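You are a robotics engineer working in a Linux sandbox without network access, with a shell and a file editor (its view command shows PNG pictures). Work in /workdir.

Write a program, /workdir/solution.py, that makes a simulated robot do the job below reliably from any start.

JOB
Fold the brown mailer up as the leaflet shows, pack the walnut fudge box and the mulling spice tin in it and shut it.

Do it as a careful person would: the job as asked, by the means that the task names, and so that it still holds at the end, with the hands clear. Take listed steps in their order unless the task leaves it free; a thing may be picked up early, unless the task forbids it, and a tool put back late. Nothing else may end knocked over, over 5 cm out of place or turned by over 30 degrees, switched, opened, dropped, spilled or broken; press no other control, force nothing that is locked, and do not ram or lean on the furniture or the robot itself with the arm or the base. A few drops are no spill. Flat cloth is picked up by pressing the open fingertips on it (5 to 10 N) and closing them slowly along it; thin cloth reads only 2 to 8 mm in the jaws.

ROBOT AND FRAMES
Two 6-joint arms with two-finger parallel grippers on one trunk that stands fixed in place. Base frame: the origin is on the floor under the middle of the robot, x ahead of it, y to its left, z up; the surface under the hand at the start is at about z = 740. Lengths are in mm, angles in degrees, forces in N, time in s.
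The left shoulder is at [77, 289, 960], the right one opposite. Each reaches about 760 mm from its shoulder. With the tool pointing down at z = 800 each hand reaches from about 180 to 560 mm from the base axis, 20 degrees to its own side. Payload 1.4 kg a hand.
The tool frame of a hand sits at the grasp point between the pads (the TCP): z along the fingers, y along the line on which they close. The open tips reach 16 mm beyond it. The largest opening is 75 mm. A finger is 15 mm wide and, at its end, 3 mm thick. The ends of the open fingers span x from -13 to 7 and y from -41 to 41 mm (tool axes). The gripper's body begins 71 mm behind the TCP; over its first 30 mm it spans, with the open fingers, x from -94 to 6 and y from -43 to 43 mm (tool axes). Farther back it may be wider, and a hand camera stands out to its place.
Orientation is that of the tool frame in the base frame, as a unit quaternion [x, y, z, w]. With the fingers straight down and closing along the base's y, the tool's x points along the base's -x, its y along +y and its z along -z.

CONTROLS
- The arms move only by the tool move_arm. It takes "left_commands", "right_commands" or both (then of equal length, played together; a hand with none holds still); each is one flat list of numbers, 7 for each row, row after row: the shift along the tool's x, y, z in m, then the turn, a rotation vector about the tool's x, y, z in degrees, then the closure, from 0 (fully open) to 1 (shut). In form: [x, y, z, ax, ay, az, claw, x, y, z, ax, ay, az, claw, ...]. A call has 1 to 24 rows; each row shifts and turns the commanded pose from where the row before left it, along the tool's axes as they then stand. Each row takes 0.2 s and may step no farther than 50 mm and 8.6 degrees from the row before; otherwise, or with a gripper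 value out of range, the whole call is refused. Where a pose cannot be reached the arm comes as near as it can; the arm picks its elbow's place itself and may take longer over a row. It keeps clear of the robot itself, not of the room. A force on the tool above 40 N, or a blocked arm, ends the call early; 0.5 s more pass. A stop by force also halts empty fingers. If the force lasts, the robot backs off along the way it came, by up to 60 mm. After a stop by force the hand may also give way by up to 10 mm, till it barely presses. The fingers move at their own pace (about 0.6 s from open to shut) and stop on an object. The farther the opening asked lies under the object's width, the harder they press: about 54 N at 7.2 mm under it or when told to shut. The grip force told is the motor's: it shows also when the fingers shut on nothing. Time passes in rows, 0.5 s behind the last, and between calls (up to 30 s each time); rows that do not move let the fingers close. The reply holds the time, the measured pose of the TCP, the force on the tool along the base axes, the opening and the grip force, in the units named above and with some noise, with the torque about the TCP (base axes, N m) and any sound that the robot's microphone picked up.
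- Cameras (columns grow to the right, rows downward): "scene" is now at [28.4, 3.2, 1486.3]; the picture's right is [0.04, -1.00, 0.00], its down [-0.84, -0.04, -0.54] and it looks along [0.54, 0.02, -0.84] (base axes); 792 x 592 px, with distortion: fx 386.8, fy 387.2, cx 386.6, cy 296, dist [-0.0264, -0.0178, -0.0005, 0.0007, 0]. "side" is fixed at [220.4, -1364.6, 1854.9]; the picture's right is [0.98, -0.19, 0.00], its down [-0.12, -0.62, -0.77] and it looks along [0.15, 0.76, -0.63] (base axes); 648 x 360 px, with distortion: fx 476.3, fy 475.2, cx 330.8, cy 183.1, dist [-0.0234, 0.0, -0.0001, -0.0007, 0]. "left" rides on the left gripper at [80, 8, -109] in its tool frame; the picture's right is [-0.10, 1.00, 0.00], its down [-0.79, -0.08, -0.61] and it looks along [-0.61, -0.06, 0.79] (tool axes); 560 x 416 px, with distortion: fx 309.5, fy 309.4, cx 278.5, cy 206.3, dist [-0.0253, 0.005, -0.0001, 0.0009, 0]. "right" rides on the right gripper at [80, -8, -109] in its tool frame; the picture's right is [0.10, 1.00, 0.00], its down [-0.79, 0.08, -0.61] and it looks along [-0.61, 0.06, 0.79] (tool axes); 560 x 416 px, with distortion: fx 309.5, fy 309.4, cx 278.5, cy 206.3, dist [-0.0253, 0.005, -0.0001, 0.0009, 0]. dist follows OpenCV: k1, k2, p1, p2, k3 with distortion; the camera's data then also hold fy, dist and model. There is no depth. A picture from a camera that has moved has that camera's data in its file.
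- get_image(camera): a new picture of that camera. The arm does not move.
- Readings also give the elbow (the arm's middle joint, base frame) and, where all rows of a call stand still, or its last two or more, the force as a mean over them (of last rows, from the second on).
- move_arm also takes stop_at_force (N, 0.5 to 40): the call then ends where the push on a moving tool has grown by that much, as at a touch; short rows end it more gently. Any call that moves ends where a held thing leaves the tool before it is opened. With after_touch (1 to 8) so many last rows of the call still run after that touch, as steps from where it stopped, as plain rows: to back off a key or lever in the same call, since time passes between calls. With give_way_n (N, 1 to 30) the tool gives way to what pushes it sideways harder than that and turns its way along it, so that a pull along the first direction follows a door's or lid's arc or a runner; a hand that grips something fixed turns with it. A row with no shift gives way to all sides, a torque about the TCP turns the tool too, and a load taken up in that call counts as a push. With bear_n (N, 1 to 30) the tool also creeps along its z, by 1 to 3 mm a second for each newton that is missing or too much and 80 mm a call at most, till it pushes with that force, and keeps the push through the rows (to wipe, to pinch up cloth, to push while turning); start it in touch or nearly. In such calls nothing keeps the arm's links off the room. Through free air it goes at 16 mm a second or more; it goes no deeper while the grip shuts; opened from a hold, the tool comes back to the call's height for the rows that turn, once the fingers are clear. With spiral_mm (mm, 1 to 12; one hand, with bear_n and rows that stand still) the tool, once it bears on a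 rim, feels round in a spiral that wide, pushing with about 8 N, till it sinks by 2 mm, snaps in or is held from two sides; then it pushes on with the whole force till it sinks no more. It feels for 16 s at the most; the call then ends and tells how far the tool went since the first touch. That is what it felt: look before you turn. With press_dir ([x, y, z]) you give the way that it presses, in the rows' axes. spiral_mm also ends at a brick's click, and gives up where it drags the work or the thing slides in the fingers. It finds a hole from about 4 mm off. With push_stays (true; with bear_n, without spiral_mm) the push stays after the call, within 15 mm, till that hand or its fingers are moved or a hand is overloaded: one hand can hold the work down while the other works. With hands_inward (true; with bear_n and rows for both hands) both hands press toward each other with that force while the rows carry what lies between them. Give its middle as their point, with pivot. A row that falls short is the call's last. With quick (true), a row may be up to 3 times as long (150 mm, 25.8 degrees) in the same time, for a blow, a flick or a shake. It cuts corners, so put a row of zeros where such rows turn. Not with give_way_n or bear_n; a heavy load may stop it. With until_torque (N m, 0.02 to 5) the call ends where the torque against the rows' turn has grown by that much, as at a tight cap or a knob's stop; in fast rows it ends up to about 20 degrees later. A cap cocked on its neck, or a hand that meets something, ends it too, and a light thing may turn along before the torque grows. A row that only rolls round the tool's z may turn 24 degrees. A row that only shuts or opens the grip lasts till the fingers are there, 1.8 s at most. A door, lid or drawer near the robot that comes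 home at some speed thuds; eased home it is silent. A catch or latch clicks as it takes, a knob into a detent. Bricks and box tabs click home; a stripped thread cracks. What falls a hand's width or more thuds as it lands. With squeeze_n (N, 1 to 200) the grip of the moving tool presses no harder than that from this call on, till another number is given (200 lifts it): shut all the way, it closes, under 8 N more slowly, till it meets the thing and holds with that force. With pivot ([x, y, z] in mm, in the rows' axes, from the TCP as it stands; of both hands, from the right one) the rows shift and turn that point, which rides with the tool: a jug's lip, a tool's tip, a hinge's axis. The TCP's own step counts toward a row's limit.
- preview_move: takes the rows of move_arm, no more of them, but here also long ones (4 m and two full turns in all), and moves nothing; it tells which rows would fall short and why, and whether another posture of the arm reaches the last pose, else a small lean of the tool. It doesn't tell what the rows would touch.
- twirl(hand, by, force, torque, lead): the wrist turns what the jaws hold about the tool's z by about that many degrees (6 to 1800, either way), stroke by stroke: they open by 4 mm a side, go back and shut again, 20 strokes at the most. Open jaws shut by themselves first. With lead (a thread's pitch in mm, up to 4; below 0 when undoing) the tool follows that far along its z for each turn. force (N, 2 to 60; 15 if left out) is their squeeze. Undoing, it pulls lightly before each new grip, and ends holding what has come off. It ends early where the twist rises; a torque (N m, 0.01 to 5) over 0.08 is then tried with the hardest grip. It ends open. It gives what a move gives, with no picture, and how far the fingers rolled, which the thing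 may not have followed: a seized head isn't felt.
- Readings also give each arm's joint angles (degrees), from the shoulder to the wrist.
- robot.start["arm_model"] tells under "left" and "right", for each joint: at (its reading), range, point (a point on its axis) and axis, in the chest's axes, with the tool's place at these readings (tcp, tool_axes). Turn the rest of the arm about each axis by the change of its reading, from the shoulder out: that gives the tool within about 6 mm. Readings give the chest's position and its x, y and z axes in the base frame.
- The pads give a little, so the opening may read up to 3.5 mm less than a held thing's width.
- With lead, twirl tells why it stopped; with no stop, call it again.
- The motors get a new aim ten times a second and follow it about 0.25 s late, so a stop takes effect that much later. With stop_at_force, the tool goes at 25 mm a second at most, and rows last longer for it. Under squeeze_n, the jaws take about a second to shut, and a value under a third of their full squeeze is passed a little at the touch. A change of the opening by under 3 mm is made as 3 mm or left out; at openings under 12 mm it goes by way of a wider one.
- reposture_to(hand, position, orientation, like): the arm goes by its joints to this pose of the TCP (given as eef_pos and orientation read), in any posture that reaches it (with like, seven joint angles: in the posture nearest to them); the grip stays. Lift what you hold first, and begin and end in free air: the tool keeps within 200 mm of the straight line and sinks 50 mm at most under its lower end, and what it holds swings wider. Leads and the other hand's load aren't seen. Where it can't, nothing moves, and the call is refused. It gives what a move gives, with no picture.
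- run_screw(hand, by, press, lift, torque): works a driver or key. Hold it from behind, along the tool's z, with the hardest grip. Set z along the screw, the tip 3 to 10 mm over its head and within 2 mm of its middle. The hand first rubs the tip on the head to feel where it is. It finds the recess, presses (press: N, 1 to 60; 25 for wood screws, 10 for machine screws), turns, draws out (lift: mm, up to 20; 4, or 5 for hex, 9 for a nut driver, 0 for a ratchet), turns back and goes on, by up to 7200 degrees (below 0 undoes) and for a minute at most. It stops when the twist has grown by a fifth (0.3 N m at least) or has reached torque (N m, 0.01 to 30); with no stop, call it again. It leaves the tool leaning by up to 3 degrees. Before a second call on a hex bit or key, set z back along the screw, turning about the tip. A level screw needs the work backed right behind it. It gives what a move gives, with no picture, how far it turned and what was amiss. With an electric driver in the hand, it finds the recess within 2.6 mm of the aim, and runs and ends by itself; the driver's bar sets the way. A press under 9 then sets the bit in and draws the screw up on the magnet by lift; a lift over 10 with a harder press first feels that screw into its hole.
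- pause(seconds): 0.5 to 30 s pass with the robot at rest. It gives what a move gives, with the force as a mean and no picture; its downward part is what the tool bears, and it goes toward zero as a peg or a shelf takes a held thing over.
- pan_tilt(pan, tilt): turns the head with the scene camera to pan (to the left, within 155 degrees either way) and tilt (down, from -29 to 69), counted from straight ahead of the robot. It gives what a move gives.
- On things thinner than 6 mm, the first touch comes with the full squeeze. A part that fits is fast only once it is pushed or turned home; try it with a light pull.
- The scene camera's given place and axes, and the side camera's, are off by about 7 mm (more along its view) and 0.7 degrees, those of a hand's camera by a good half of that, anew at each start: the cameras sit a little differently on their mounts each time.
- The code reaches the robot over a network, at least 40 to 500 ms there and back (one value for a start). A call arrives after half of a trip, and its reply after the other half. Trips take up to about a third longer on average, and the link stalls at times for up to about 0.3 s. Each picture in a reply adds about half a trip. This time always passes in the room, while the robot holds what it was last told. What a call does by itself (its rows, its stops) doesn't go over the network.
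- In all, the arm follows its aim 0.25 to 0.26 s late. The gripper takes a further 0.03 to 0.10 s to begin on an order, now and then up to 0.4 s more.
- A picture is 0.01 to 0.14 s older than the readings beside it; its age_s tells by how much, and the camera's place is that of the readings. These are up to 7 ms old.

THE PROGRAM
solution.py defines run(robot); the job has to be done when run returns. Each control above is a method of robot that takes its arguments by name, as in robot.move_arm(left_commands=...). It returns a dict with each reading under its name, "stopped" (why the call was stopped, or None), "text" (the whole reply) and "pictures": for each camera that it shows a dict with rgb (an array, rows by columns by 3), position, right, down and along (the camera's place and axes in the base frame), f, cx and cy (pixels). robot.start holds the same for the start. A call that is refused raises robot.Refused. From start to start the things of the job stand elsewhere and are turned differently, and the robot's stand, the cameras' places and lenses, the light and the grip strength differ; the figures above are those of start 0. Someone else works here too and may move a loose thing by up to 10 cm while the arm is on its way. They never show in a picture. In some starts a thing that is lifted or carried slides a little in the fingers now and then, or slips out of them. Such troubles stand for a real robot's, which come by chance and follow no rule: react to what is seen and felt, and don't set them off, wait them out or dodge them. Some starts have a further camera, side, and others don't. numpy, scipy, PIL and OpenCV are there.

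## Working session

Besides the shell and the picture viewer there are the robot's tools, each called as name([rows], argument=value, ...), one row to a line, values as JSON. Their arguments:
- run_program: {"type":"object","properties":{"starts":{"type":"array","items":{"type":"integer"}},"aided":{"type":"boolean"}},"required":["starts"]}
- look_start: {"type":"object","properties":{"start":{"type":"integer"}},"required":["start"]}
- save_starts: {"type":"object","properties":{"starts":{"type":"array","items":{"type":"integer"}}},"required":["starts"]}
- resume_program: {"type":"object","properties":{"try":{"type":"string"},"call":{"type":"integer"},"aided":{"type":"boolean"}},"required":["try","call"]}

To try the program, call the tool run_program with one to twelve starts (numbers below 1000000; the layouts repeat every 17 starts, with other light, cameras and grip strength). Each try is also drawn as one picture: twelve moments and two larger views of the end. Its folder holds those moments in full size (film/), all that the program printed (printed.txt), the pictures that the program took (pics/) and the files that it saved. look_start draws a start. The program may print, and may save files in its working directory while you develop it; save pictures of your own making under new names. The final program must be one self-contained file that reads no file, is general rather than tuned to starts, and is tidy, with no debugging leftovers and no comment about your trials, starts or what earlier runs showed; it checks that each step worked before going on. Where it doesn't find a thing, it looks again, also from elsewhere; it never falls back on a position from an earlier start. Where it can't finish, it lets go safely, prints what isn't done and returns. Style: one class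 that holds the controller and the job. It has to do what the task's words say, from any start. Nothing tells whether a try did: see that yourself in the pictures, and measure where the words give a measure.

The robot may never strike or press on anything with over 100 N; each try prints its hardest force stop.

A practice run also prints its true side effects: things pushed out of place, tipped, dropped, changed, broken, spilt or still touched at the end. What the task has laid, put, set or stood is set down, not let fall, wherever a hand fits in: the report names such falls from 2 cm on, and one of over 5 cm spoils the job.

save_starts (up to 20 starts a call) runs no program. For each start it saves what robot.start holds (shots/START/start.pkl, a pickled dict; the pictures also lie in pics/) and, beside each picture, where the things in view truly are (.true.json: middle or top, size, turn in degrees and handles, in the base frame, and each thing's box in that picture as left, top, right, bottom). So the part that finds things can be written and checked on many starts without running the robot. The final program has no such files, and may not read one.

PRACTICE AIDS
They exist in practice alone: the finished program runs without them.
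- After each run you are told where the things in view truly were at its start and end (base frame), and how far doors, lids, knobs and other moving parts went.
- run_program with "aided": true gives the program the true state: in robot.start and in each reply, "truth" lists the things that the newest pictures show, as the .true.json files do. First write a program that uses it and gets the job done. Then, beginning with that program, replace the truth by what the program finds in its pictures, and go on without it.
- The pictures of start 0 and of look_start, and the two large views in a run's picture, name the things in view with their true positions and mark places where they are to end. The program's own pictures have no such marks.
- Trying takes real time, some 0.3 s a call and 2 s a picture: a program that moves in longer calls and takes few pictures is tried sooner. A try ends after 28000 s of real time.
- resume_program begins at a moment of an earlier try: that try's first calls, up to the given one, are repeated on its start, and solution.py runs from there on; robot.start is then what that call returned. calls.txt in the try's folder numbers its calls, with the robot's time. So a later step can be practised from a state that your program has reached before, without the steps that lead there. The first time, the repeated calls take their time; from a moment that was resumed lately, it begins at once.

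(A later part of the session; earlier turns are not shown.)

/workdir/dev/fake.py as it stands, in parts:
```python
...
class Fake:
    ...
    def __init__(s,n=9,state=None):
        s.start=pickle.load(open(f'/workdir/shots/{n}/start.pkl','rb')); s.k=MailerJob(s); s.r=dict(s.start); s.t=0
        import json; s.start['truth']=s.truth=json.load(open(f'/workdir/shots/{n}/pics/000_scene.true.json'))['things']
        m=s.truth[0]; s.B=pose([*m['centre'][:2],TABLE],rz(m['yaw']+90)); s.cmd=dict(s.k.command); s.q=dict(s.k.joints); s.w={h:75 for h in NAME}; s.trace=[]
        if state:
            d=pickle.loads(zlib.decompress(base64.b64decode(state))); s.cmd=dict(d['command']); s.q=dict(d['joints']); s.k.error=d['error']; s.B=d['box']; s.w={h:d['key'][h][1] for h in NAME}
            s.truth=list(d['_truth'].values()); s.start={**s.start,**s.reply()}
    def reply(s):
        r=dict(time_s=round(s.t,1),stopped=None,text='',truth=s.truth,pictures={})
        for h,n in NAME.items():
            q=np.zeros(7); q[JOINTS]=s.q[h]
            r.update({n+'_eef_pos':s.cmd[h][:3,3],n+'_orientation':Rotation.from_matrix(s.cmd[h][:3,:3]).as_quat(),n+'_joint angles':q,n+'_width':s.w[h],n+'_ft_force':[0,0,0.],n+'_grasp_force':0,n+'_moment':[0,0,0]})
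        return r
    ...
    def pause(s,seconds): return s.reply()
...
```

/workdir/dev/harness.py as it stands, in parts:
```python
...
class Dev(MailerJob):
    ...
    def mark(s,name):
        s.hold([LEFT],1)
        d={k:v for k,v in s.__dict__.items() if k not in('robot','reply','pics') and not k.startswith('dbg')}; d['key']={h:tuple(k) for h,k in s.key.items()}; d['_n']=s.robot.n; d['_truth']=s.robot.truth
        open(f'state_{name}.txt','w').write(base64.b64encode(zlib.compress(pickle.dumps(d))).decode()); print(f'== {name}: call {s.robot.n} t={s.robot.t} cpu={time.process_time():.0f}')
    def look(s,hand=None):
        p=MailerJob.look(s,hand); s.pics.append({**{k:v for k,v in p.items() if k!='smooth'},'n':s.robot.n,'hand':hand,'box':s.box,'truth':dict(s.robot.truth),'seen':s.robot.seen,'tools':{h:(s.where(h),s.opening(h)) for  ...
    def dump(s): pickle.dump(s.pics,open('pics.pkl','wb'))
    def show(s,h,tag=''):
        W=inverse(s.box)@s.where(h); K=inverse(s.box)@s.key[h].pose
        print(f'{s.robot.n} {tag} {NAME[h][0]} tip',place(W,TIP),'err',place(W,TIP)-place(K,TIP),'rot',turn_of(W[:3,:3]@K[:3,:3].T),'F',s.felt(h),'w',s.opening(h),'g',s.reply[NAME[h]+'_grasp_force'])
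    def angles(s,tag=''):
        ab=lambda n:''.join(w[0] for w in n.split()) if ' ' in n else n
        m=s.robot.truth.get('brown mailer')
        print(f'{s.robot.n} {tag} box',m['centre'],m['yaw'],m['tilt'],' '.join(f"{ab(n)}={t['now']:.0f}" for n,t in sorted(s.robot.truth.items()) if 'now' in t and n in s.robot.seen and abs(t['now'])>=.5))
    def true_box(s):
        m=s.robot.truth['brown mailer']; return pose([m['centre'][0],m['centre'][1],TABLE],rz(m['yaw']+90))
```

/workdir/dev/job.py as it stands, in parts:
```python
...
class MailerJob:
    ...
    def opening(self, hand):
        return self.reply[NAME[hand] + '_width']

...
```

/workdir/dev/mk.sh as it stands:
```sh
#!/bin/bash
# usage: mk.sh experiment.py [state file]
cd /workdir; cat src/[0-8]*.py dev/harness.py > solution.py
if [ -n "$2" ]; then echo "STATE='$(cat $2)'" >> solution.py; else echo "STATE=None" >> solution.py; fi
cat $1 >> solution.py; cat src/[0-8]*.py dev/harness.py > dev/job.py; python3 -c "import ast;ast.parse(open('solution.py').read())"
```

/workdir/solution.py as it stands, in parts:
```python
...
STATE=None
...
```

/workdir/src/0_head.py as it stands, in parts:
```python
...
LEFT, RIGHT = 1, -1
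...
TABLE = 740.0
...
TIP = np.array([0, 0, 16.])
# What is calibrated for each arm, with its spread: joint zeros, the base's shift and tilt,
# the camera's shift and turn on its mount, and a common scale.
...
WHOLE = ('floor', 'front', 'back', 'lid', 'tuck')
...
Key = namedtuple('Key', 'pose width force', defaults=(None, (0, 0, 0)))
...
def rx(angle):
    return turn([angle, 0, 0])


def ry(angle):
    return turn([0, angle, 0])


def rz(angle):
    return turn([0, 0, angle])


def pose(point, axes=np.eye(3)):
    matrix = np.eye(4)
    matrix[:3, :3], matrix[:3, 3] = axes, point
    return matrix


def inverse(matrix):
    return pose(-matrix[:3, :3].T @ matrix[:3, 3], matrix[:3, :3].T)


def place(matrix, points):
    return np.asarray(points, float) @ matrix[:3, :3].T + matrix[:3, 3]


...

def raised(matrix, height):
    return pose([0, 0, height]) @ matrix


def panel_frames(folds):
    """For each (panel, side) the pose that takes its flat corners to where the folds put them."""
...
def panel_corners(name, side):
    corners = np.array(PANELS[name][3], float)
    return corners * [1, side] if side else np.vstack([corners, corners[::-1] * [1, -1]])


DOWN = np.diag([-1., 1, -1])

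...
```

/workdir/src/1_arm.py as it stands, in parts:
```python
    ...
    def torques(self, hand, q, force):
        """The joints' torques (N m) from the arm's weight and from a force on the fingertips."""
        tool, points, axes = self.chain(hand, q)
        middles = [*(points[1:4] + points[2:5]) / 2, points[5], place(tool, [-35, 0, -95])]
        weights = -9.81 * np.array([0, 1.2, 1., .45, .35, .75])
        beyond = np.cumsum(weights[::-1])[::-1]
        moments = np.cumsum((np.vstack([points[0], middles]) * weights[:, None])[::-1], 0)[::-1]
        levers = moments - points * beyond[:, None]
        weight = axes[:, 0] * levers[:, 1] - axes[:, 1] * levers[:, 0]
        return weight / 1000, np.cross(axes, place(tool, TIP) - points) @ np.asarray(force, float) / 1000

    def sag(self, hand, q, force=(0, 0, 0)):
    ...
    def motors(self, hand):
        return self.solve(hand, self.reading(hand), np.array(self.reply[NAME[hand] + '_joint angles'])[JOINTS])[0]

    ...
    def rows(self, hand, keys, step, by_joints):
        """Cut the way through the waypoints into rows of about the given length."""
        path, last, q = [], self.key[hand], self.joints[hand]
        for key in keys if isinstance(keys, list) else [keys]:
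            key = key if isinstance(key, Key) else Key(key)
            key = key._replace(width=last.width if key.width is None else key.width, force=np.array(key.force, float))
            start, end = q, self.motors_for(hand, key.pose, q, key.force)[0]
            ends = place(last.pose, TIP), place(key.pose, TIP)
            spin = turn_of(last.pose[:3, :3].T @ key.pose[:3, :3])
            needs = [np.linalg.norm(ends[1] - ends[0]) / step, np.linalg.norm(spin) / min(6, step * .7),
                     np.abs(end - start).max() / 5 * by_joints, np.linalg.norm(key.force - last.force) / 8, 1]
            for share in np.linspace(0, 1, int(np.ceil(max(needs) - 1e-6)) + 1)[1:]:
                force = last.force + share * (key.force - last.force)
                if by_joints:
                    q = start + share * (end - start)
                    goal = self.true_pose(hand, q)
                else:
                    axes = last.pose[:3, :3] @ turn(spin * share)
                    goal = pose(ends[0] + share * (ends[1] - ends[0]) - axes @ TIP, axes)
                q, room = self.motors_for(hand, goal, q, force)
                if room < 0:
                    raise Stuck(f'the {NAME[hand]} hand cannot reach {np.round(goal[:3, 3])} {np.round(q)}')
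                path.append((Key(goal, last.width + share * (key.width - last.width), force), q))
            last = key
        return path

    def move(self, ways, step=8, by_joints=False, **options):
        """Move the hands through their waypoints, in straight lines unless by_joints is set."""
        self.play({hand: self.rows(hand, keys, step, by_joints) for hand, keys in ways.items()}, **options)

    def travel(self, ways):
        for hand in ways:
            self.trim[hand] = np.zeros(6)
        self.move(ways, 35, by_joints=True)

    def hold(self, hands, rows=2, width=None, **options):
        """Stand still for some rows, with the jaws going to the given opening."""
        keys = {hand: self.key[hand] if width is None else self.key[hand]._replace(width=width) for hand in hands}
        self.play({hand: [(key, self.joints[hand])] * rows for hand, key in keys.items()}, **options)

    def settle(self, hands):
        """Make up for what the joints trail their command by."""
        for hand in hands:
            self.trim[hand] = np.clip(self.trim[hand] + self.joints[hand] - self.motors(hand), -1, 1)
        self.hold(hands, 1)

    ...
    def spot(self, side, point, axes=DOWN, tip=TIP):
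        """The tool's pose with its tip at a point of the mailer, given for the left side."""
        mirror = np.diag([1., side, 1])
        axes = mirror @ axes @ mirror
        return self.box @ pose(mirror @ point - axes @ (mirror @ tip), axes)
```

```bash
cd /workdir; python3 - <<'E'
s=open('src/1_arm.py').read()
s=s.replace("""        return weight / 1000, np.cross(axes, place(tool, TIP) - points) @ np.asarray(force, float) / 1000
""","""        load = wrench(force)
        return weight / 1000, (np.cross(axes, place(tool, TIP) - points) @ load[:3] + axes @ load[3:]) / 1000
""")
s=s.replace("force=np.array(key.force, float))","force=wrench(key.force))").replace("np.linalg.norm(key.force - last.force) / 8","np.linalg.norm((key.force - wrench(last.force))[:3]) / 8").replace("force = last.force + share * (key.force - last.force)","force = (1 - share) * wrench(last.force) + share * key.force")
open('src/1_arm.py','w').write(s)
s=open('src/0_head.py').read()
s=s.replace("def raised(","""def wrench(force, lever=(0, 0, 0)):
    \"\"\"A force (N) with its moment (N mm) about the middle of the fingertips.\"\"\"
    return np.asarray(force, float) if len(force) == 6 else np.r_[force, np.cross(lever, force)]


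def raised(""")
open('src/0_head.py','w').write(s)
E
cat > dev/e10.py <<'E'
def run(robot):
    j=Dev(robot,STATE); h=RIGHT; phi=25
    j.box=pose([405.2,-68.2,TABLE],rz(-4.1))
    def K(th,w,dz=0,F=0,share=1):
        tip=np.array([5,35+1,16]); G=j.spot(h,[-53,45,3+dz],ry(th)@rx(-phi)@rz(-90)@DOWN,tip)
        return Key(G,w,wrench([0,0,F],share*G[:3,:3]@(tip*[1,h,0])))
    j.travel({h:[K(-2.4,73,60),K(-2.4,73,8)]}); j.settle([h]); j.show(h,'above')
    j.move({h:[K(-2.4,73,0),K(-2.4,73,-.5,24,0)]},3); j.show(h,'pressed')
    j.hold([h],4,64,squeeze_n=10); j.show(h,'squeezed'); j.look(h); j.angles()
    for th in (5,15,25,35,45):
        j.move({h:K(th,64,-.5,24)},4); j.show(h,th); j.angles()
    j.look(); j.hold([h],3,75); j.angles('open')
    j.move({h:[K(45,75),K(30,75,3),K(10,75,50)]},8); j.look(); j.angles('free'); j.mark('a'); j.dump()
E
dev/mk.sh dev/e10.py runs/016_start9/state_cal.txt; python3 dev/fake.py 9 | tail -3
```

```text
75 above r tip [-89.1 -40.5  11.6] err [-0. -0.  0.] rot [-0.  0. -0.] F [0. 0. 0.] w 73.0 g 0
76 pressed r tip [-109.1  -64.2   -8.2] err [-20.  -23.8 -11.3] rot [-5.3  3.8 -0.9] F [0. 0. 0.] w 73.0 g 0
77 squeezed r tip [-109.1  -64.2   -8.2] err [-20.  -23.8 -11.3] rot [-5.3  3.8 -0.9] F [0. 0. 0.] w 64.0 g 0Traceback (most recent call last):
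  File "/workdir/dev/fake.py", line 101, in <module>
    import runpy,os; os.chdir('/workdir/tmp'); g=runpy.run_path('/workdir/solution.py'); g['run'](Fake(int(sys.argv[1]),g.get('STATE')))
                                                                                         ~~~~~~~~^^^^^^^^^^^^^^^^^^^^^^^^^^^^^^^^^^^^^^^
  File "/workdir/solution.py", line 562, in run
    j.hold([h],4,64,squeeze_n=10); j.show(h,'squeezed'); j.look(h); j.angles()
                                                         ~~~~~~^^^
  File "/workdir/solution.py", line 542, in look
    p=MailerJob.look(s,hand); s.pics.append({**{k:v for k,v in p.items() if k!='smooth'},'n':s.robot.n,'hand':hand,'box':s.box,'truth':dict(s.robot.truth),'seen':s.robot.seen,'tools':{h:(s.where(h),s.opening(h)) for h in NAME},'q':{h:s.motors(h) for h in NAME}}); return p
  File "/workdir/solution.py", line 345, in look
    picture = dict(self.robot.get_image(camera=name)['pictures'][name])
                   ~~~~~~~~~~~~~~~~~~~~^^^^^^^^^^^^^
  File "/workdir/solution.py", line 526, in call
    r=getattr(s.r,name)(**kw); s.n+=1; s.note(r)
  File "/workdir/dev/fake.py", line 92, in get_image
    p=dict(s.start['pictures'][camera]); h={'left':1,'right':-1}.get(camera)
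           ~~~~~~~~~~~~~~~~~~~^^^^^^^^
KeyError: 'right'
```

resume_program(try="runs/016_start9", call=73, aided=true)

```text
start 9: the program ran to its end; ended at 161 s after 15 calls; force stops 0; side effects: none; picture: runs/017_start9/film.png
truly, at the start (base frame, mm): brown mailer middle [405.0, -68.0, 741.0], turned -94.0 degrees; walnut fudge box middle [436.0, 265.0, 750.0], turned -119.0 degrees; brown mailer inside top [409.0, -68.0, 743.0], turned -94.0 degrees; mulling spice tin middle [462.0, -382.0, 749.0], turned -77.0 degrees; brown mailer right outer wall middle [396.0, -198.0, 741.0], turned to -0.0 degrees (shut 90.0, open 0.0); brown mailer right front ear middle [307.0, -183.0, 741.0], turned to -0.0 degrees (shut 90.0, open 0.0); brown mailer right wall top middle [393.0, -233.0, 741.0], turned to 0.0 degrees (shut 90.0, open 0.0); brown mailer right inner wall middle [391.0, -267.0, 741.0], turned to 0.0 degrees (shut 90.0, open 0.0); brown mailer front wall middle [315.0, -62.0, 741.0], turned to 0.0 degrees (shut 90.0, open 0.0); brown mailer right back ear middle [485.0, -195.0, 741.0], turned to 0.0 degrees (shut 90.0, open 0.0); brown mailer back wall middle [495.0, -74.0, 741.0], turned to -0.0 degrees (shut 90.0, open 0.0); brown mailer right lid wing middle [577.0, -191.0, 741.0], turned to 0.0 degrees (shut 90.0, open 0.0); brown mailer left front ear middle [324.0, 59.0, 741.0], turned to -0.0 degrees (shut 90.0, open 0.0); brown mailer left outer wall middle [414.0, 61.0, 741.0], turned to -0.0 degrees (shut 90.0, open 0.0); brown mailer lid middle [584.0, -81.0, 741.0], turned to -0.0 degrees (shut 90.0, open 0.0); brown mailer left back ear middle [502.0, 47.0, 741.0], turned to 0.0 degrees (shut 90.0, open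 0.0)
truly, at the end (base frame, mm): brown mailer middle [404.0, -68.0, 742.0], turned -94.0 degrees; walnut fudge box middle [436.0, 265.0, 750.0], turned -119.0 degrees; brown mailer inside top [408.0, -69.0, 743.0], turned -94.0 degrees; mulling spice tin middle [462.0, -382.0, 749.0], turned -77.0 degrees; brown mailer front wall middle [315.0, -62.0, 752.0], turned to 19.1 degrees (shut 90.0, open 0.0); brown mailer right front ear middle [307.0, -183.0, 751.0], turned to 0.0 degrees (shut 90.0, open 0.0); brown mailer right outer wall middle [394.0, -198.0, 742.0], turned to 0.0 degrees (shut 90.0, open 0.0); brown mailer right wall top middle [391.0, -233.0, 742.0], turned to 0.1 degrees (shut 90.0, open 0.0); brown mailer left front ear middle [326.0, 59.0, 751.0], turned to 0.0 degrees (shut 90.0, open 0.0); brown mailer right inner wall middle [388.0, -267.0, 742.0], turned to -0.0 degrees (shut 90.0, open 0.0); brown mailer back wall middle [494.0, -75.0, 742.0], turned to -0.0 degrees (shut 90.0, open 0.0); brown mailer right back ear middle [483.0, -196.0, 742.0], turned to 0.0 degrees (shut 90.0, open 0.0); brown mailer left outer wall middle [414.0, 61.0, 742.0], turned to 0.0 degrees (shut 90.0, open 0.0); brown mailer left wall top middle [416.0, 96.0, 742.0], turned to -0.0 degrees (shut 90.0, open 0.0); brown mailer left back ear middle [502.0, 46.0, 742.0], turned to 0.0 degrees (shut 90.0, open 0.0); brown mailer left inner wall middle [419.0, 130.0, 742.0], turned to 0.0 degrees (shut 90.0, open 0.0)
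truly, parts that move: brown mailer right outer wall turns from 90 (shut) to 0 (open) degrees: -0 at the start, -0 to -0 on the way, 0 at the end; brown mailer right front ear turns from 90 (shut) to 0 (open) degrees: -0 at the start, -0 to -0 on the way, 0 at the end; brown mailer right wall top turns from 90 (shut) to 0 (open) degrees: 0 at the start, 0 to 0.1 on the way, 0.1 at the end; brown mailer right inner wall turns from 90 (shut) to 0 (open) degrees: 0 at the start, 0 to 0 on the way, -0 at the end; brown mailer front wall turns from 90 (shut) to 0 (open) degrees: 0 at the start, 0 to 39.1 on the way, 19.1 at the end; brown mailer right back ear turns from 90 (shut) to 0 (open) degrees: 0 at the start, 0 to 0 on the way, 0 at the end; brown mailer back wall turns from 90 (shut) to 0 (open) degrees: -0 at the start, -0 to -0 on the way, -0 at the end; brown mailer right lid wing turns from 90 (shut) to 0 (open) degrees: 0 at the start, 0 to 0 on the way, 0 at the end
75 above r tip [-90.  -41.5  10.9] err [-0.9 -1.  -0.7] rot [-0.  -0.   0.1] F [ 0.9  0.2 -1.7] w 73.1 g 0.2
76 pressed r tip [-90.8 -41.4   3.4] err [-1.7 -0.9  0.3] rot [ 0.1  0.4 -0.2] F [ 2.1 -1.3 26.2] w 72.7 g 0.0
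77 squeezed r tip [-91.9 -41.9   3.3] err [-2.8 -1.5  0.2] rot [ 0.2  0.5 -0.3] F [-0.6 -1.4 25.5] w 66.8 g 10.0
78  box [403.0, -68.0, 742.0] -94.0 0 
79 5 r tip [-90.6 -42.5   7.3] err [-1.9 -2.1 -0.4] rot [-0.1 -0.  -0.4] F [-2.3 -1.  22.5] w 66.6 g 7.2
79  box [403.0, -68.0, 741.0] -94.0 0 fw=7
80 15 r tip [-88.8 -42.6  13.3] err [-1.5 -2.2 -0.5] rot [-0.3  0.1 -0.1] F [ 0.2 -0.9 23.8] w 65.1 g 10.9
80  box [403.0, -68.0, 741.0] -94.0 0 fw=18
81 25 r tip [-85.3 -42.6  19. ] err [-0.6 -2.2 -0.7] rot [-0.3 -0.4 -0.3] F [ 0.5 -0.2 22.7] w 64.5 g 7.8
81  box [403.0, -68.0, 741.0] -94.0 0 fw=28
82 35 r tip [-82.  -43.   24.1] err [-0.7 -2.5 -0.8] rot [-0.6 -0.2 -0. ] F [ 0.  -0.3 21.9] w 63.6 g 3.2
82  box [403.0, -68.0, 741.0] -94.0 0 fw=39
83 45 r tip [-78.  -42.8  28. ] err [-1.1 -2.4 -1.5] rot [-0.8 -0.3  0.2] F [ 0.5 -0.1 17.3] w 62.2 g 0.0
83  box [403.0, -68.0, 742.0] -94.0 0 fw=20
85 open box [403.0, -68.0, 741.0] -94.0 0 fw=19
87 free box [404.0, -68.0, 742.0] -94.0 0 fw=19
== a: call 88 t=160.8 cpu=1
```

```bash
cd /workdir; python3 - <<'E'
s=open('dev/fake.py').read()
s=s.replace("s.start={**s.start,**s.reply()}","s.start={**s.start,**s.reply(),'pictures':s.start['pictures']}")
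open('dev/fake.py','w').write(s)
s=open('src/0_head.py').read()
s=s.replace("# What is calibrated","""# A finger's cross sections in the tool's frame: z, least x, greatest x, thickness.
FINGER = np.array([(-50, -90, 6, 28), (-35, -50, 6, 18), (-20, -35, 6, 10), (0, -15, 6, 5), (16, -2, 5.5, 2.5)])
# What is calibrated""")
s=s.replace("DOWN = np.diag","""def finger_surface(width):
    \"\"\"Points on both fingers, in the tool's frame.\"\"\"
    z = np.arange(-40., 16.5)
    low, high, thick = (np.interp(z, FINGER[:, 0], FINGER[:, k]) for k in (1, 2, 3))
    return np.vstack([np.c_[low + share * (high - low), side * (width / 2 + out * thick), z]
                      for share in (0, .5, 1) for out in (0, 1) for side in (1, -1)])


def within(corners, points):
    \"\"\"Which points lie inside a convex polygon.\"\"\"
    edges, offsets = np.roll(corners, -1, 0) - corners, points[:, None, :2] - corners
    sides = edges[:, 0] * offsets[..., 1] - edges[:, 1] * offsets[..., 0]
    return (sides >= 0).all(1) | (sides <= 0).all(1)


DOWN = np.diag""")
open('src/0_head.py','w').write(s)
s=open('src/1_arm.py').read()
s=s.replace("self.motors(hand), -1, 1)","self.motors(hand), -3, 3)")
s+='''    def against(self, side, panel, folds, point, axes, gap=0., force=0., width=0.):
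        """The waypoint at which the shut fingers lie on a panel's outer face, their tip by a point of it.

        The panel, the folds, the point and the axes are given for the left side."""
        key = (panel, 0 if panel in WHOLE else LEFT)
        frame = panel_frames({(name, 0 if name in WHOLE else LEFT): angle for name, angle in folds.items()})[key]
        tool = pose(place(frame, [*point, 0]) - axes @ TIP, axes)
        surface = place(inverse(frame) @ tool, finger_surface(width))
        depth = surface[within(panel_corners(*key), surface), 2].max(initial=0)
        outward = -frame[:3, 2]
        goal = self.spot(side, place(tool, TIP) + outward * (depth + gap), axes)
        return Key(goal, width, self.box[:3, :3] @ (outward * [1, side, 1]) * force)

'''
open('src/1_arm.py','w').write(s)
E
cat > dev/e10.py <<'E'
def run(robot):
    j=Dev(robot,STATE); h=RIGHT; phi=25
    j.box=pose([405.2,-68.2,TABLE],rz(-4.1))
    def K(th,w,dz=0,F=0,share=1):
        tip=np.array([5,35+1,16]); G=j.spot(h,[-53,45,3+dz],ry(th)@rx(-phi)@rz(-90)@DOWN,tip)
        return Key(G,w,wrench([0,0,F],share*G[:3,:3]@(tip*[1,h,0])))
    j.travel({h:[K(-2.4,73,60),K(-2.4,73,8)]}); j.settle([h])
    j.move({h:[K(-2.4,73,0),K(-2.4,73,-.5,24,0)]},3)
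    j.hold([h],4,55,squeeze_n=10); j.show(h,'squeezed')
    for th in (5,35,47):
        j.move({h:K(th,55,-.5,24)},4); j.show(h,th); j.angles()
    j.hold([h],3,75); j.angles('open')
    j.move({h:[K(47,75),K(30,75,3),K(10,75,70)]},8); j.angles('free'); j.box=j.true_box(); j.mark('a')
    P=j.spot(LEFT,[0,45,3],rx(-35)@ry(-10)@DOWN,[3,0,16])
    j.travel({LEFT:[Key(raised(P,70),0),raised(P,8)]}); j.move({LEFT:[P,Key(raised(P,-.5),0,[0,0,20])]},3); j.show(LEFT,'hold')
    a=j.robot.truth['front wall']['now']; A=lambda al,gap=0,F=0: j.against(h,'front',{'front':al},[-110,45],ry(np.interp(al,[30,120],[-35,-5]))@rx(-20)@rz(-90)@DOWN,gap,F)
    K0=A(a,7); j.travel({h:[K0._replace(pose=pose([-25,0,60])@K0.pose),K0._replace(pose=pose([-22,0,12])@K0.pose)]}); j.move({h:K0}); j.show(h,'under'); j.look(h)
    for top in (65,90,105,120,135):
        j.move({h:[A(x,0,2.5) for x in np.arange(a,top+.1,(top-a)/np.ceil((top-a)/5))]},5); j.show(h,top); j.angles(); j.settle([h]); j.show(h,top); j.angles()
        j.move({h:[A(x) for x in np.arange(top,top-41,-5)]},8); j.angles('rest'); a=top-40
        if top==105: j.look()
    robot.pause(seconds=20); j.look(); j.angles('later'); j.dump()
E
dev/mk.sh dev/e10.py runs/016_start9/state_cal.txt; python3 dev/fake.py 9 | tail -3
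```

```text
105  box [405.0, -68.0, 742.0] -94.0 0 
106 rest box [405.0, -68.0, 742.0] -94.0 0 
107 later box [405.0, -68.0, 742.0] -94.0 0 
```

```bash
cd /workdir; sed -i 's/P=j.spot(LEFT,\[0,45,3\],rx(-35)@ry(-10)@DOWN/P=j.spot(LEFT,[15,50,3],rx(-35)@ry(-3)@DOWN/' dev/e10.py; dev/mk.sh dev/e10.py runs/016_start9/state_cal.txt; python3 dev/fake.py 9 | tail -1
```

```text
107 later box [405.0, -68.0, 742.0] -94.0 0 
```

resume_program(try="runs/016_start9", call=73, aided=true)

```text
start 9: the program crashed; ended at 173 s after 13 calls; force stops 0; side effects: gift box is still touched; picture: runs/018_start9/film.png
truly, at the start (base frame, mm): brown mailer middle [405.0, -68.0, 741.0], turned -94.0 degrees; walnut fudge box middle [436.0, 265.0, 750.0], turned -119.0 degrees; brown mailer inside top [409.0, -68.0, 743.0], turned -94.0 degrees; mulling spice tin middle [462.0, -382.0, 749.0], turned -77.0 degrees; brown mailer right outer wall middle [396.0, -198.0, 741.0], turned to -0.0 degrees (shut 90.0, open 0.0); brown mailer right front ear middle [307.0, -183.0, 741.0], turned to -0.0 degrees (shut 90.0, open 0.0); brown mailer right wall top middle [393.0, -233.0, 741.0], turned to 0.0 degrees (shut 90.0, open 0.0); brown mailer right inner wall middle [391.0, -267.0, 741.0], turned to 0.0 degrees (shut 90.0, open 0.0); brown mailer front wall middle [315.0, -62.0, 741.0], turned to 0.0 degrees (shut 90.0, open 0.0); brown mailer right back ear middle [485.0, -195.0, 741.0], turned to 0.0 degrees (shut 90.0, open 0.0); brown mailer back wall middle [495.0, -74.0, 741.0], turned to -0.0 degrees (shut 90.0, open 0.0); brown mailer right lid wing middle [577.0, -191.0, 741.0], turned to 0.0 degrees (shut 90.0, open 0.0); brown mailer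 left front ear middle [324.0, 59.0, 741.0], turned to -0.0 degrees (shut 90.0, open 0.0); brown mailer left outer wall middle [414.0, 61.0, 741.0], turned to -0.0 degrees (shut 90.0, open 0.0); brown mailer lid middle [584.0, -81.0, 741.0], turned to -0.0 degrees (shut 90.0, open 0.0); brown mailer left back ear middle [502.0, 47.0, 741.0], turned to 0.0 degrees (shut 90.0, open 0.0)
truly, at the end (base frame, mm): brown mailer middle [409.0, -69.0, 741.0], turned -94.0 degrees; walnut fudge box middle [436.0, 265.0, 750.0], turned -119.0 degrees; brown mailer inside top [413.0, -69.0, 743.0], turned -94.0 degrees; mulling spice tin middle [462.0, -382.0, 749.0], turned -77.0 degrees; brown mailer left outer wall middle [417.0, 61.0, 742.0], turned to 0.1 degrees (shut 90.0, open 0.0); brown mailer front wall middle [320.0, -63.0, 747.0], turned to 10.7 degrees (shut 90.0, open 0.0); brown mailer back wall middle [500.0, -74.0, 741.0], turned to -0.0 degrees (shut 90.0, open 0.0); brown mailer left back ear middle [506.0, 47.0, 742.0], turned to 0.0 degrees (shut 90.0, open 0.0); brown mailer right front ear middle [313.0, -184.0, 747.0], turned to 0.0 degrees (shut 90.0, open 0.0); brown mailer left wall top middle [419.0, 96.0, 742.0], turned to -0.0 degrees (shut 90.0, open 0.0); brown mailer left front ear middle [328.0, 58.0, 747.0], turned to 0.0 degrees (shut 90.0, open 0.0); brown mailer left inner wall middle [422.0, 130.0, 742.0], turned to 0.0 degrees (shut 90.0, open 0.0); brown mailer left lid wing middle [596.0, 30.0, 742.0], turned to 0.0 degrees (shut 90.0, open 0.0); brown mailer right outer wall middle [401.0, -198.0, 742.0], turned to 0.0 degrees (shut 90.0, open 0.0); brown mailer lid middle [588.0, -80.0, 742.0], turned to 0.0 degrees (shut 90.0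, open 0.0); brown mailer right wall top middle [399.0, -233.0, 742.0], turned to 0.1 degrees (shut 90.0, open 0.0)
truly, parts that move: brown mailer right outer wall turns from 90 (shut) to 0 (open) degrees: -0 at the start, -0 to -0 on the way, 0 at the end; brown mailer right front ear turns from 90 (shut) to 0 (open) degrees: -0 at the start, -0 to -0 on the way, 0 at the end; brown mailer right wall top turns from 90 (shut) to 0 (open) degrees: 0 at the start, 0 to 0.1 on the way, 0.1 at the end; brown mailer right inner wall turns from 90 (shut) to 0 (open) degrees: 0 at the start, 0 to 0 on the way, -0 at the end; brown mailer front wall turns from 90 (shut) to 0 (open) degrees: 0 at the start, 0 to 10.7 on the way, 10.7 at the end; brown mailer right back ear turns from 90 (shut) to 0 (open) degrees: 0 at the start, 0 to 0 on the way, 0 at the end; brown mailer back wall turns from 90 (shut) to 0 (open) degrees: -0 at the start, -0 to -0 on the way, -0 at the end; brown mailer right lid wing turns from 90 (shut) to 0 (open) degrees: 0 at the start, 0 to 0 on the way, 0 at the end
77 squeezed r tip [-91.  -41.8   3.4] err [-2.  -1.3  0.3] rot [ 0.3  0.5 -0.1] F [-1.   0.2 25.6] w 66.8 g 8.8
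78 5 r tip [-91.  -42.1   6.6] err [-2.3 -1.6 -1.1] rot [-0.1 -0.2 -0.1] F [-2.2 -0.7 24.8] w 66.6 g 7.2
78  box [403.0, -68.0, 741.0] -94.0 0 fw=7
79 35 r tip [-82.3 -42.1  21.5] err [-1.1 -1.7 -3.3] rot [-0.6  0.  -0. ] F [ 2.3  0.7 17.9] w 54.4 g 0.0
79  box [404.0, -69.0, 742.0] -94.0 0 fw=11
80 47 r tip [-77.6 -43.1  25.6] err [-1.6 -2.7 -4.7] rot [-0.6 -0.1  0.5] F [-3.3  0.7 14.6] w 54.4 g 0.0
80  box [404.0, -69.0, 742.0] -94.0 0 fw=11
81 open box [404.0, -69.0, 742.0] -94.0 0 fw=11
82 free box [409.0, -69.0, 742.0] -94.0 0 fw=11
== a: call 83 t=163.9 cpu=0
85 hold l tip [18.4 49.6  2.7] err [ 0.4 -0.5  0.1] rot [-0.3 -0.3 -0. ] F [ 0.   0.8 18.7] w 0.0 g 45.6
  [86] right hand out of reach, approached as far as the arm can: row 13 (row 13: the arm would meet the robot's body; short by 12.0 mm and 0.0 degrees)
Traceback (most recent call last):
  File "solution.py", line 600, in run
    K0=A(a,7); j.travel({h:[K0._replace(pose=pose([-25,0,60])@K0.pose),K0._replace(pose=pose([-22,0,12])@K0.pose)]}); j.move({h:K0}); j.show(h,'under'); j.look(h)
               ~~~~~~~~^^^^^^^^^^^^^^^^^^^^^^^^^^^^^^^^^^^^^^^^^^^^^^^^^^^^^^^^^^^^^^^^^^^^^^^^^^^^^^^^^^^^^^^^^^^^^
  File "solution.py", line 330, in travel
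    self.move(ways, 35, by_joints=True)
    ~~~~~~~~~^^^^^^^^^^^^^^^^^^^^^^^^^^
  File "solution.py", line 325, in move
    self.play({hand: self.rows(hand, keys, step, by_joints) for hand, keys in ways.items()}, **options)
    ~~~~~~~~~^^^^^^^^^^^^^^^^^^^^^^^^^^^^^^^^^^^^^^^^^^^^^^^^^^^^^^^^^^^^^^^^^^^^^^^^^^^^^^^^^^^^^^^^^^
  File "solution.py", line 295, in play
    raise Stuck(f"a move was cut short ({self.reply['stopped'] or 'out of reach'})")
<run_path>.Stuck: a move was cut short (out of reach)
```

```bash
cd /workdir; cat > dev/e11.py <<'E'
def run(robot):
    j=Dev(robot,STATE); h=RIGHT; phi=22
    j.box=pose([405.2,-68.2,TABLE],rz(-4.1))
    def K(th,w,cmd=None,dz=-.5,F=22,share=1):
        tip=np.array([5,w/2+1.2,16]); G=j.spot(h,[-52,45,3+dz],ry(th)@rx(-phi)@rz(-90)@DOWN,tip)
        return Key(G,w if cmd is None else cmd,wrench([0,0,F],share*G[:3,:3]@(tip*[1,h,0])))
    now=lambda: j.robot.truth['front wall']['now']
    j.travel({h:[K(-2.4,73,73,60,0),K(-2.4,73,73,8,0)]}); j.settle([h])
    j.move({h:[K(-2.4,73,73,0,0),K(-2.4,73,share=0)]},3)
    j.move({h:[K(-2.4,70,60,share=.5)]*4},squeeze_n=10); j.show(h,'squeezed'); w=j.opening(h)+1
    for top in (22,45,45):
        j.move({h:K(top,w,w-10)},3); j.show(h,top); j.angles()
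        j.move({h:[K(top,75)]*3}); j.angles('open'); a=now()
        j.move({h:K(-1.5,75)},8); j.angles('back'); w=min(72,6+62.5*np.cos(np.radians(a))+1.5*np.sin(np.radians(a)))
        j.move({h:[K(-1.5,x) for x in np.arange(75,w+2,-6)]+[K(-1.5,w,w-10)]*3}); j.show(h,'sq %.0f'%w); j.angles(); w=j.opening(h)+1
    j.look(h)
    j.move({h:[K(0,x,max(x-4,0)) for x in np.arange(w,7,-3)]}); j.show(h,'shut'); j.angles(); j.look()
    for top in (0,15,30,45):
        j.move({h:[K(0,8,4)]*2+[K(top,8,4)]},4); j.show(h,top); j.angles()
        j.move({h:[K(top,x) for x in (20,35,50,60)]}); j.angles('open')
        j.move({h:[K(0,60)]+[K(0,x) for x in (50,40,30,20,12)]} if top<45 else {h:[K(45,70),K(45,70,F=0,dz=0)]})
    robot.pause(seconds=20); j.look(); j.angles('later'); j.dump()
E
dev/mk.sh dev/e11.py runs/016_start9/state_cal.txt; python3 dev/fake.py 9 | tail -1
```

```text
105 later box [405.0, -68.0, 742.0] -94.0 0 
```

```bash
cd /workdir; sed -i 's/K(0,x,max(x-4,0))/K(0,x)/; s/K(0,8,4)/K(0,8)/; s/K(top,8,4)/K(top,8)/' dev/e11.py; dev/mk.sh dev/e11.py runs/016_start9/state_cal.txt; python3 dev/fake.py 9 | tail -1
```

```text
105 later box [405.0, -68.0, 742.0] -94.0 0 
```

resume_program(try="runs/016_start9", call=73, aided=true)

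```text
start 9: the program crashed; ended at 197 s after 26 calls; force stops 0; side effects: gift box is still touched; gift box front is still touched; picture: runs/019_start9/film.png
truly, at the start (base frame, mm): brown mailer middle [405.0, -68.0, 741.0], turned -94.0 degrees; walnut fudge box middle [436.0, 265.0, 750.0], turned -119.0 degrees; brown mailer inside top [409.0, -68.0, 743.0], turned -94.0 degrees; mulling spice tin middle [462.0, -382.0, 749.0], turned -77.0 degrees; brown mailer right outer wall middle [396.0, -198.0, 741.0], turned to -0.0 degrees (shut 90.0, open 0.0); brown mailer right front ear middle [307.0, -183.0, 741.0], turned to -0.0 degrees (shut 90.0, open 0.0); brown mailer right wall top middle [393.0, -233.0, 741.0], turned to 0.0 degrees (shut 90.0, open 0.0); brown mailer right inner wall middle [391.0, -267.0, 741.0], turned to 0.0 degrees (shut 90.0, open 0.0); brown mailer front wall middle [315.0, -62.0, 741.0], turned to 0.0 degrees (shut 90.0, open 0.0); brown mailer right back ear middle [485.0, -195.0, 741.0], turned to 0.0 degrees (shut 90.0, open 0.0); brown mailer back wall middle [495.0, -74.0, 741.0], turned to -0.0 degrees (shut 90.0, open 0.0); brown mailer right lid wing middle [577.0, -191.0, 741.0], turned to 0.0 degrees (shut 90.0, open 0.0); brown mailer left front ear middle [324.0, 59.0, 741.0], turned to -0.0 degrees (shut 90.0, open 0.0); brown mailer left outer wall middle [414.0, 61.0, 741.0], turned to -0.0 degrees (shut 90.0, open 0.0); brown mailer lid middle [584.0, -81.0, 741.0], turned to -0.0 degrees (shut 90.0, open 0.0); brown mailer left back ear middle [502.0, 47.0, 741.0], turned to 0.0 degrees (shut 90.0, open 0.0)
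truly, at the end (base frame, mm): brown mailer middle [404.0, -68.0, 742.0], turned -94.0 degrees; walnut fudge box middle [436.0, 265.0, 750.0], turned -119.0 degrees; brown mailer inside top [408.0, -68.0, 743.0], turned -94.0 degrees; mulling spice tin middle [462.0, -382.0, 749.0], turned -77.0 degrees; brown mailer front wall middle [357.0, -65.0, 772.0], turned to 110.5 degrees (shut 90.0, open 0.0); brown mailer right front ear middle [348.0, -185.0, 771.0], turned to 0.0 degrees (shut 90.0, open 0.0); brown mailer right outer wall middle [396.0, -197.0, 742.0], turned to 0.2 degrees (shut 90.0, open 0.0); brown mailer right wall top middle [393.0, -232.0, 742.0], turned to 0.1 degrees (shut 90.0, open 0.0); brown mailer back wall middle [495.0, -74.0, 741.0], turned to 0.5 degrees (shut 90.0, open 0.0); brown mailer right inner wall middle [391.0, -266.0, 742.0], turned to -0.0 degrees (shut 90.0, open 0.0); brown mailer right back ear middle [485.0, -195.0, 742.0], turned to 0.2 degrees (shut 90.0, open 0.0); brown mailer left front ear middle [364.0, 56.0, 771.0], turned to 0.0 degrees (shut 90.0, open 0.0); brown mailer left outer wall middle [413.0, 62.0, 742.0], turned to 0.1 degrees (shut 90.0, open 0.0); brown mailer left wall top middle [415.0, 97.0, 742.0], turned to -0.0 degrees (shut 90.0, open 0.0); brown mailer left back ear middle [502.0, 47.0, 742.0], turned to 0.1 degrees (shut 90.0, open 0.0); brown mailer lid middle [583.0, -80.0, 742.0], turned to 0.0 degrees (shut 90.0, open 0.0)
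truly, parts that move: brown mailer right outer wall turns from 90 (shut) to 0 (open) degrees: -0 at the start, -0 to 0.2 on the way, 0.2 at the end; brown mailer right front ear turns from 90 (shut) to 0 (open) degrees: -0 at the start, -0 to -0 on the way, 0 at the end; brown mailer right wall top turns from 90 (shut) to 0 (open) degrees: 0 at the start, 0 to 0.1 on the way, 0.1 at the end; brown mailer right inner wall turns from 90 (shut) to 0 (open) degrees: 0 at the start, 0 to 0 on the way, -0 at the end; brown mailer front wall turns from 90 (shut) to 0 (open) degrees: 0 at the start, 0 to 110.5 on the way, 110.5 at the end; brown mailer right back ear turns from 90 (shut) to 0 (open) degrees: 0 at the start, 0 to 0.2 on the way, 0.2 at the end; brown mailer back wall turns from 90 (shut) to 0 (open) degrees: -0 at the start, -0 to 0.5 on the way, 0.5 at the end; brown mailer right lid wing turns from 90 (shut) to 0 (open) degrees: 0 at the start, 0 to 0 on the way, 0 at the end
9   1.7] err [-5.9 -2.5 -1.8] rot [-0.7  0.9  0.4] F [-2.5 -0.4 25.2] w 64.3 g 11.6
81  box [403.0, -68.0, 742.0] -94.0 0 fw=6
82 45 r tip [-80.6 -43.2  28. ] err [-6.  -2.9  0.3] rot [-1.   1.3  0.8] F [-3.9  0.3 16.7] w 56.7 g 15.7
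82  box [403.0, -68.0, 741.0] -94.0 0 fw=54
83 open box [403.0, -68.0, 742.0] -94.0 0 fw=23
84 back box [403.0, -68.0, 742.0] -94.0 0 fw=22
85 sq 64 r tip [-91.6 -42.4   2.8] err [-6.3 -2.  -0.7] rot [-0.6  1.1  0.4] F [-2.8  0.5 26.3] w 57.5 g 10.9
85  box [402.0, -68.0, 742.0] -94.0 0 fw=22
86 45 r tip [-78.5 -42.8  26.2] err [-6.3 -2.4  0.9] rot [-1.   1.3  0.7] F [ 0.4  1.5 14.7] w 54.4 g 7.8
86  box [402.0, -68.0, 741.0] -94.0 0 fw=71
87 open box [402.0, -68.0, 742.0] -94.0 0 fw=33
88 back box [402.0, -68.0, 742.0] -94.0 0 fw=33
89 sq 59 r tip [-89.4 -42.9   2.4] err [-6.7 -2.6 -1.1] rot [-0.5  1.1  0.3] F [-2.  -1.1 25.5] w 52.7 g 4.2
89  box [401.0, -68.0, 742.0] -94.0 0 fw=33
91 shut r tip [-64.4 -42.3   3.9] err [-6.9 -1.9 -0.5] rot [-0.4  1.4  0.7] F [-2.3  1.1 26.7] w 6.3 g 2.4
91  box [401.0, -68.0, 741.0] -94.0 0 fw=86
93 0 r tip [-65.  -41.8   4.1] err [-7.8 -1.4 -0.2] rot [-0.4  1.4  0.4] F [-2.  -1.  27.5] w 8.4 g 0.7
93  box [401.0, -68.0, 741.0] -94.0 0 fw=84
94 open box [401.0, -68.0, 742.0] -94.0 0 fw=45
96 15 r tip [-63.8 -42.9   5.9] err [-7.2 -2.6  0.3] rot [-0.7  1.4  0.4] F [-0.2  0.5 23.3] w 8.0 g 0.0
96  box [401.0, -68.0, 741.0] -94.0 0 fw=99
97 open box [401.0, -68.0, 742.0] -94.0 0 fw=51
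  [99] stopped in row 13 (right hand): the held thing left the tool; the commanded pose is now the measured one
Traceback (most recent call last):
  File "solution.py", line 602, in run
    j.move({h:[K(0,8)]*2+[K(top,8)]},4); j.show(h,top); j.angles()
    ~~~~~~^^^^^^^^^^^^^^^^^^^^^^^^^^^^^
  File "solution.py", line 325, in move
    self.play({hand: self.rows(hand, keys, step, by_joints) for hand, keys in ways.items()}, **options)
    ~~~~~~~~~^^^^^^^^^^^^^^^^^^^^^^^^^^^^^^^^^^^^^^^^^^^^^^^^^^^^^^^^^^^^^^^^^^^^^^^^^^^^^^^^^^^^^^^^^^
  File "solution.py", line 295, in play
    raise Stuck(f"a move was cut short ({self.reply['stopped'] or 'out of reach'})")
<run_path>.Stuck: a move was cut short (stopped in row 13 (right hand): the held thing left the tool; the commanded pose is now the measured one)
```

```bash
cd /workdir; ls; ls dev src runs; wc -l src/*.py dev/*.py
```

```text
dev
pics
runs
shots
solution.py
src
start0
tmp
dev:
a1.py
a2.py
a3.py
a4.py
a5.py
a6.py
a7.py
a8.py
a9.py
e10.py
e11.py
e2.py
e3.py
e4.py
e5.py
e6.py
e7.py
e8.py
e9.py
fake.py
fit.py
harness.py
job.py
lib.py
mk.sh
t1.py
t2.py
t3.py
t4.py
vis.py

runs:
002_start9
003_start9
004_start9
005_start9
006_start9
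007_start9
008_start9
009_start9
010_start9
011_start9
012_start9
013_start0
013_start8
014_start9
015_start9
016_start9
017_start9
018_start9
019_start9

src:
0_head.py
1_arm.py
2_see.py
3_cal.py
   168 src/0_head.py
   196 src/1_arm.py
    85 src/2_see.py
    93 src/3_cal.py
    12 dev/a1.py
    24 dev/a2.py
    38 dev/a3.py
    10 dev/a4.py
    42 dev/a5.py
    16 dev/a6.py
    18 dev/a7.py
    14 dev/a8.py
    19 dev/a9.py
    22 dev/e10.py
    22 dev/e11.py
    30 dev/e2.py
    19 dev/e3.py
    14 dev/e4.py
    19 dev/e5.py
    15 dev/e6.py
    17 dev/e7.py
    24 dev/e8.py
     8 dev/e9.py
   101 dev/fake.py
    52 dev/fit.py
    40 dev/harness.py
   582 dev/job.py
   119 dev/lib.py
     9 dev/t1.py
    14 dev/t2.py
     8 dev/t3.py
    20 dev/t4.py
    24 dev/vis.py
  1894 total
```

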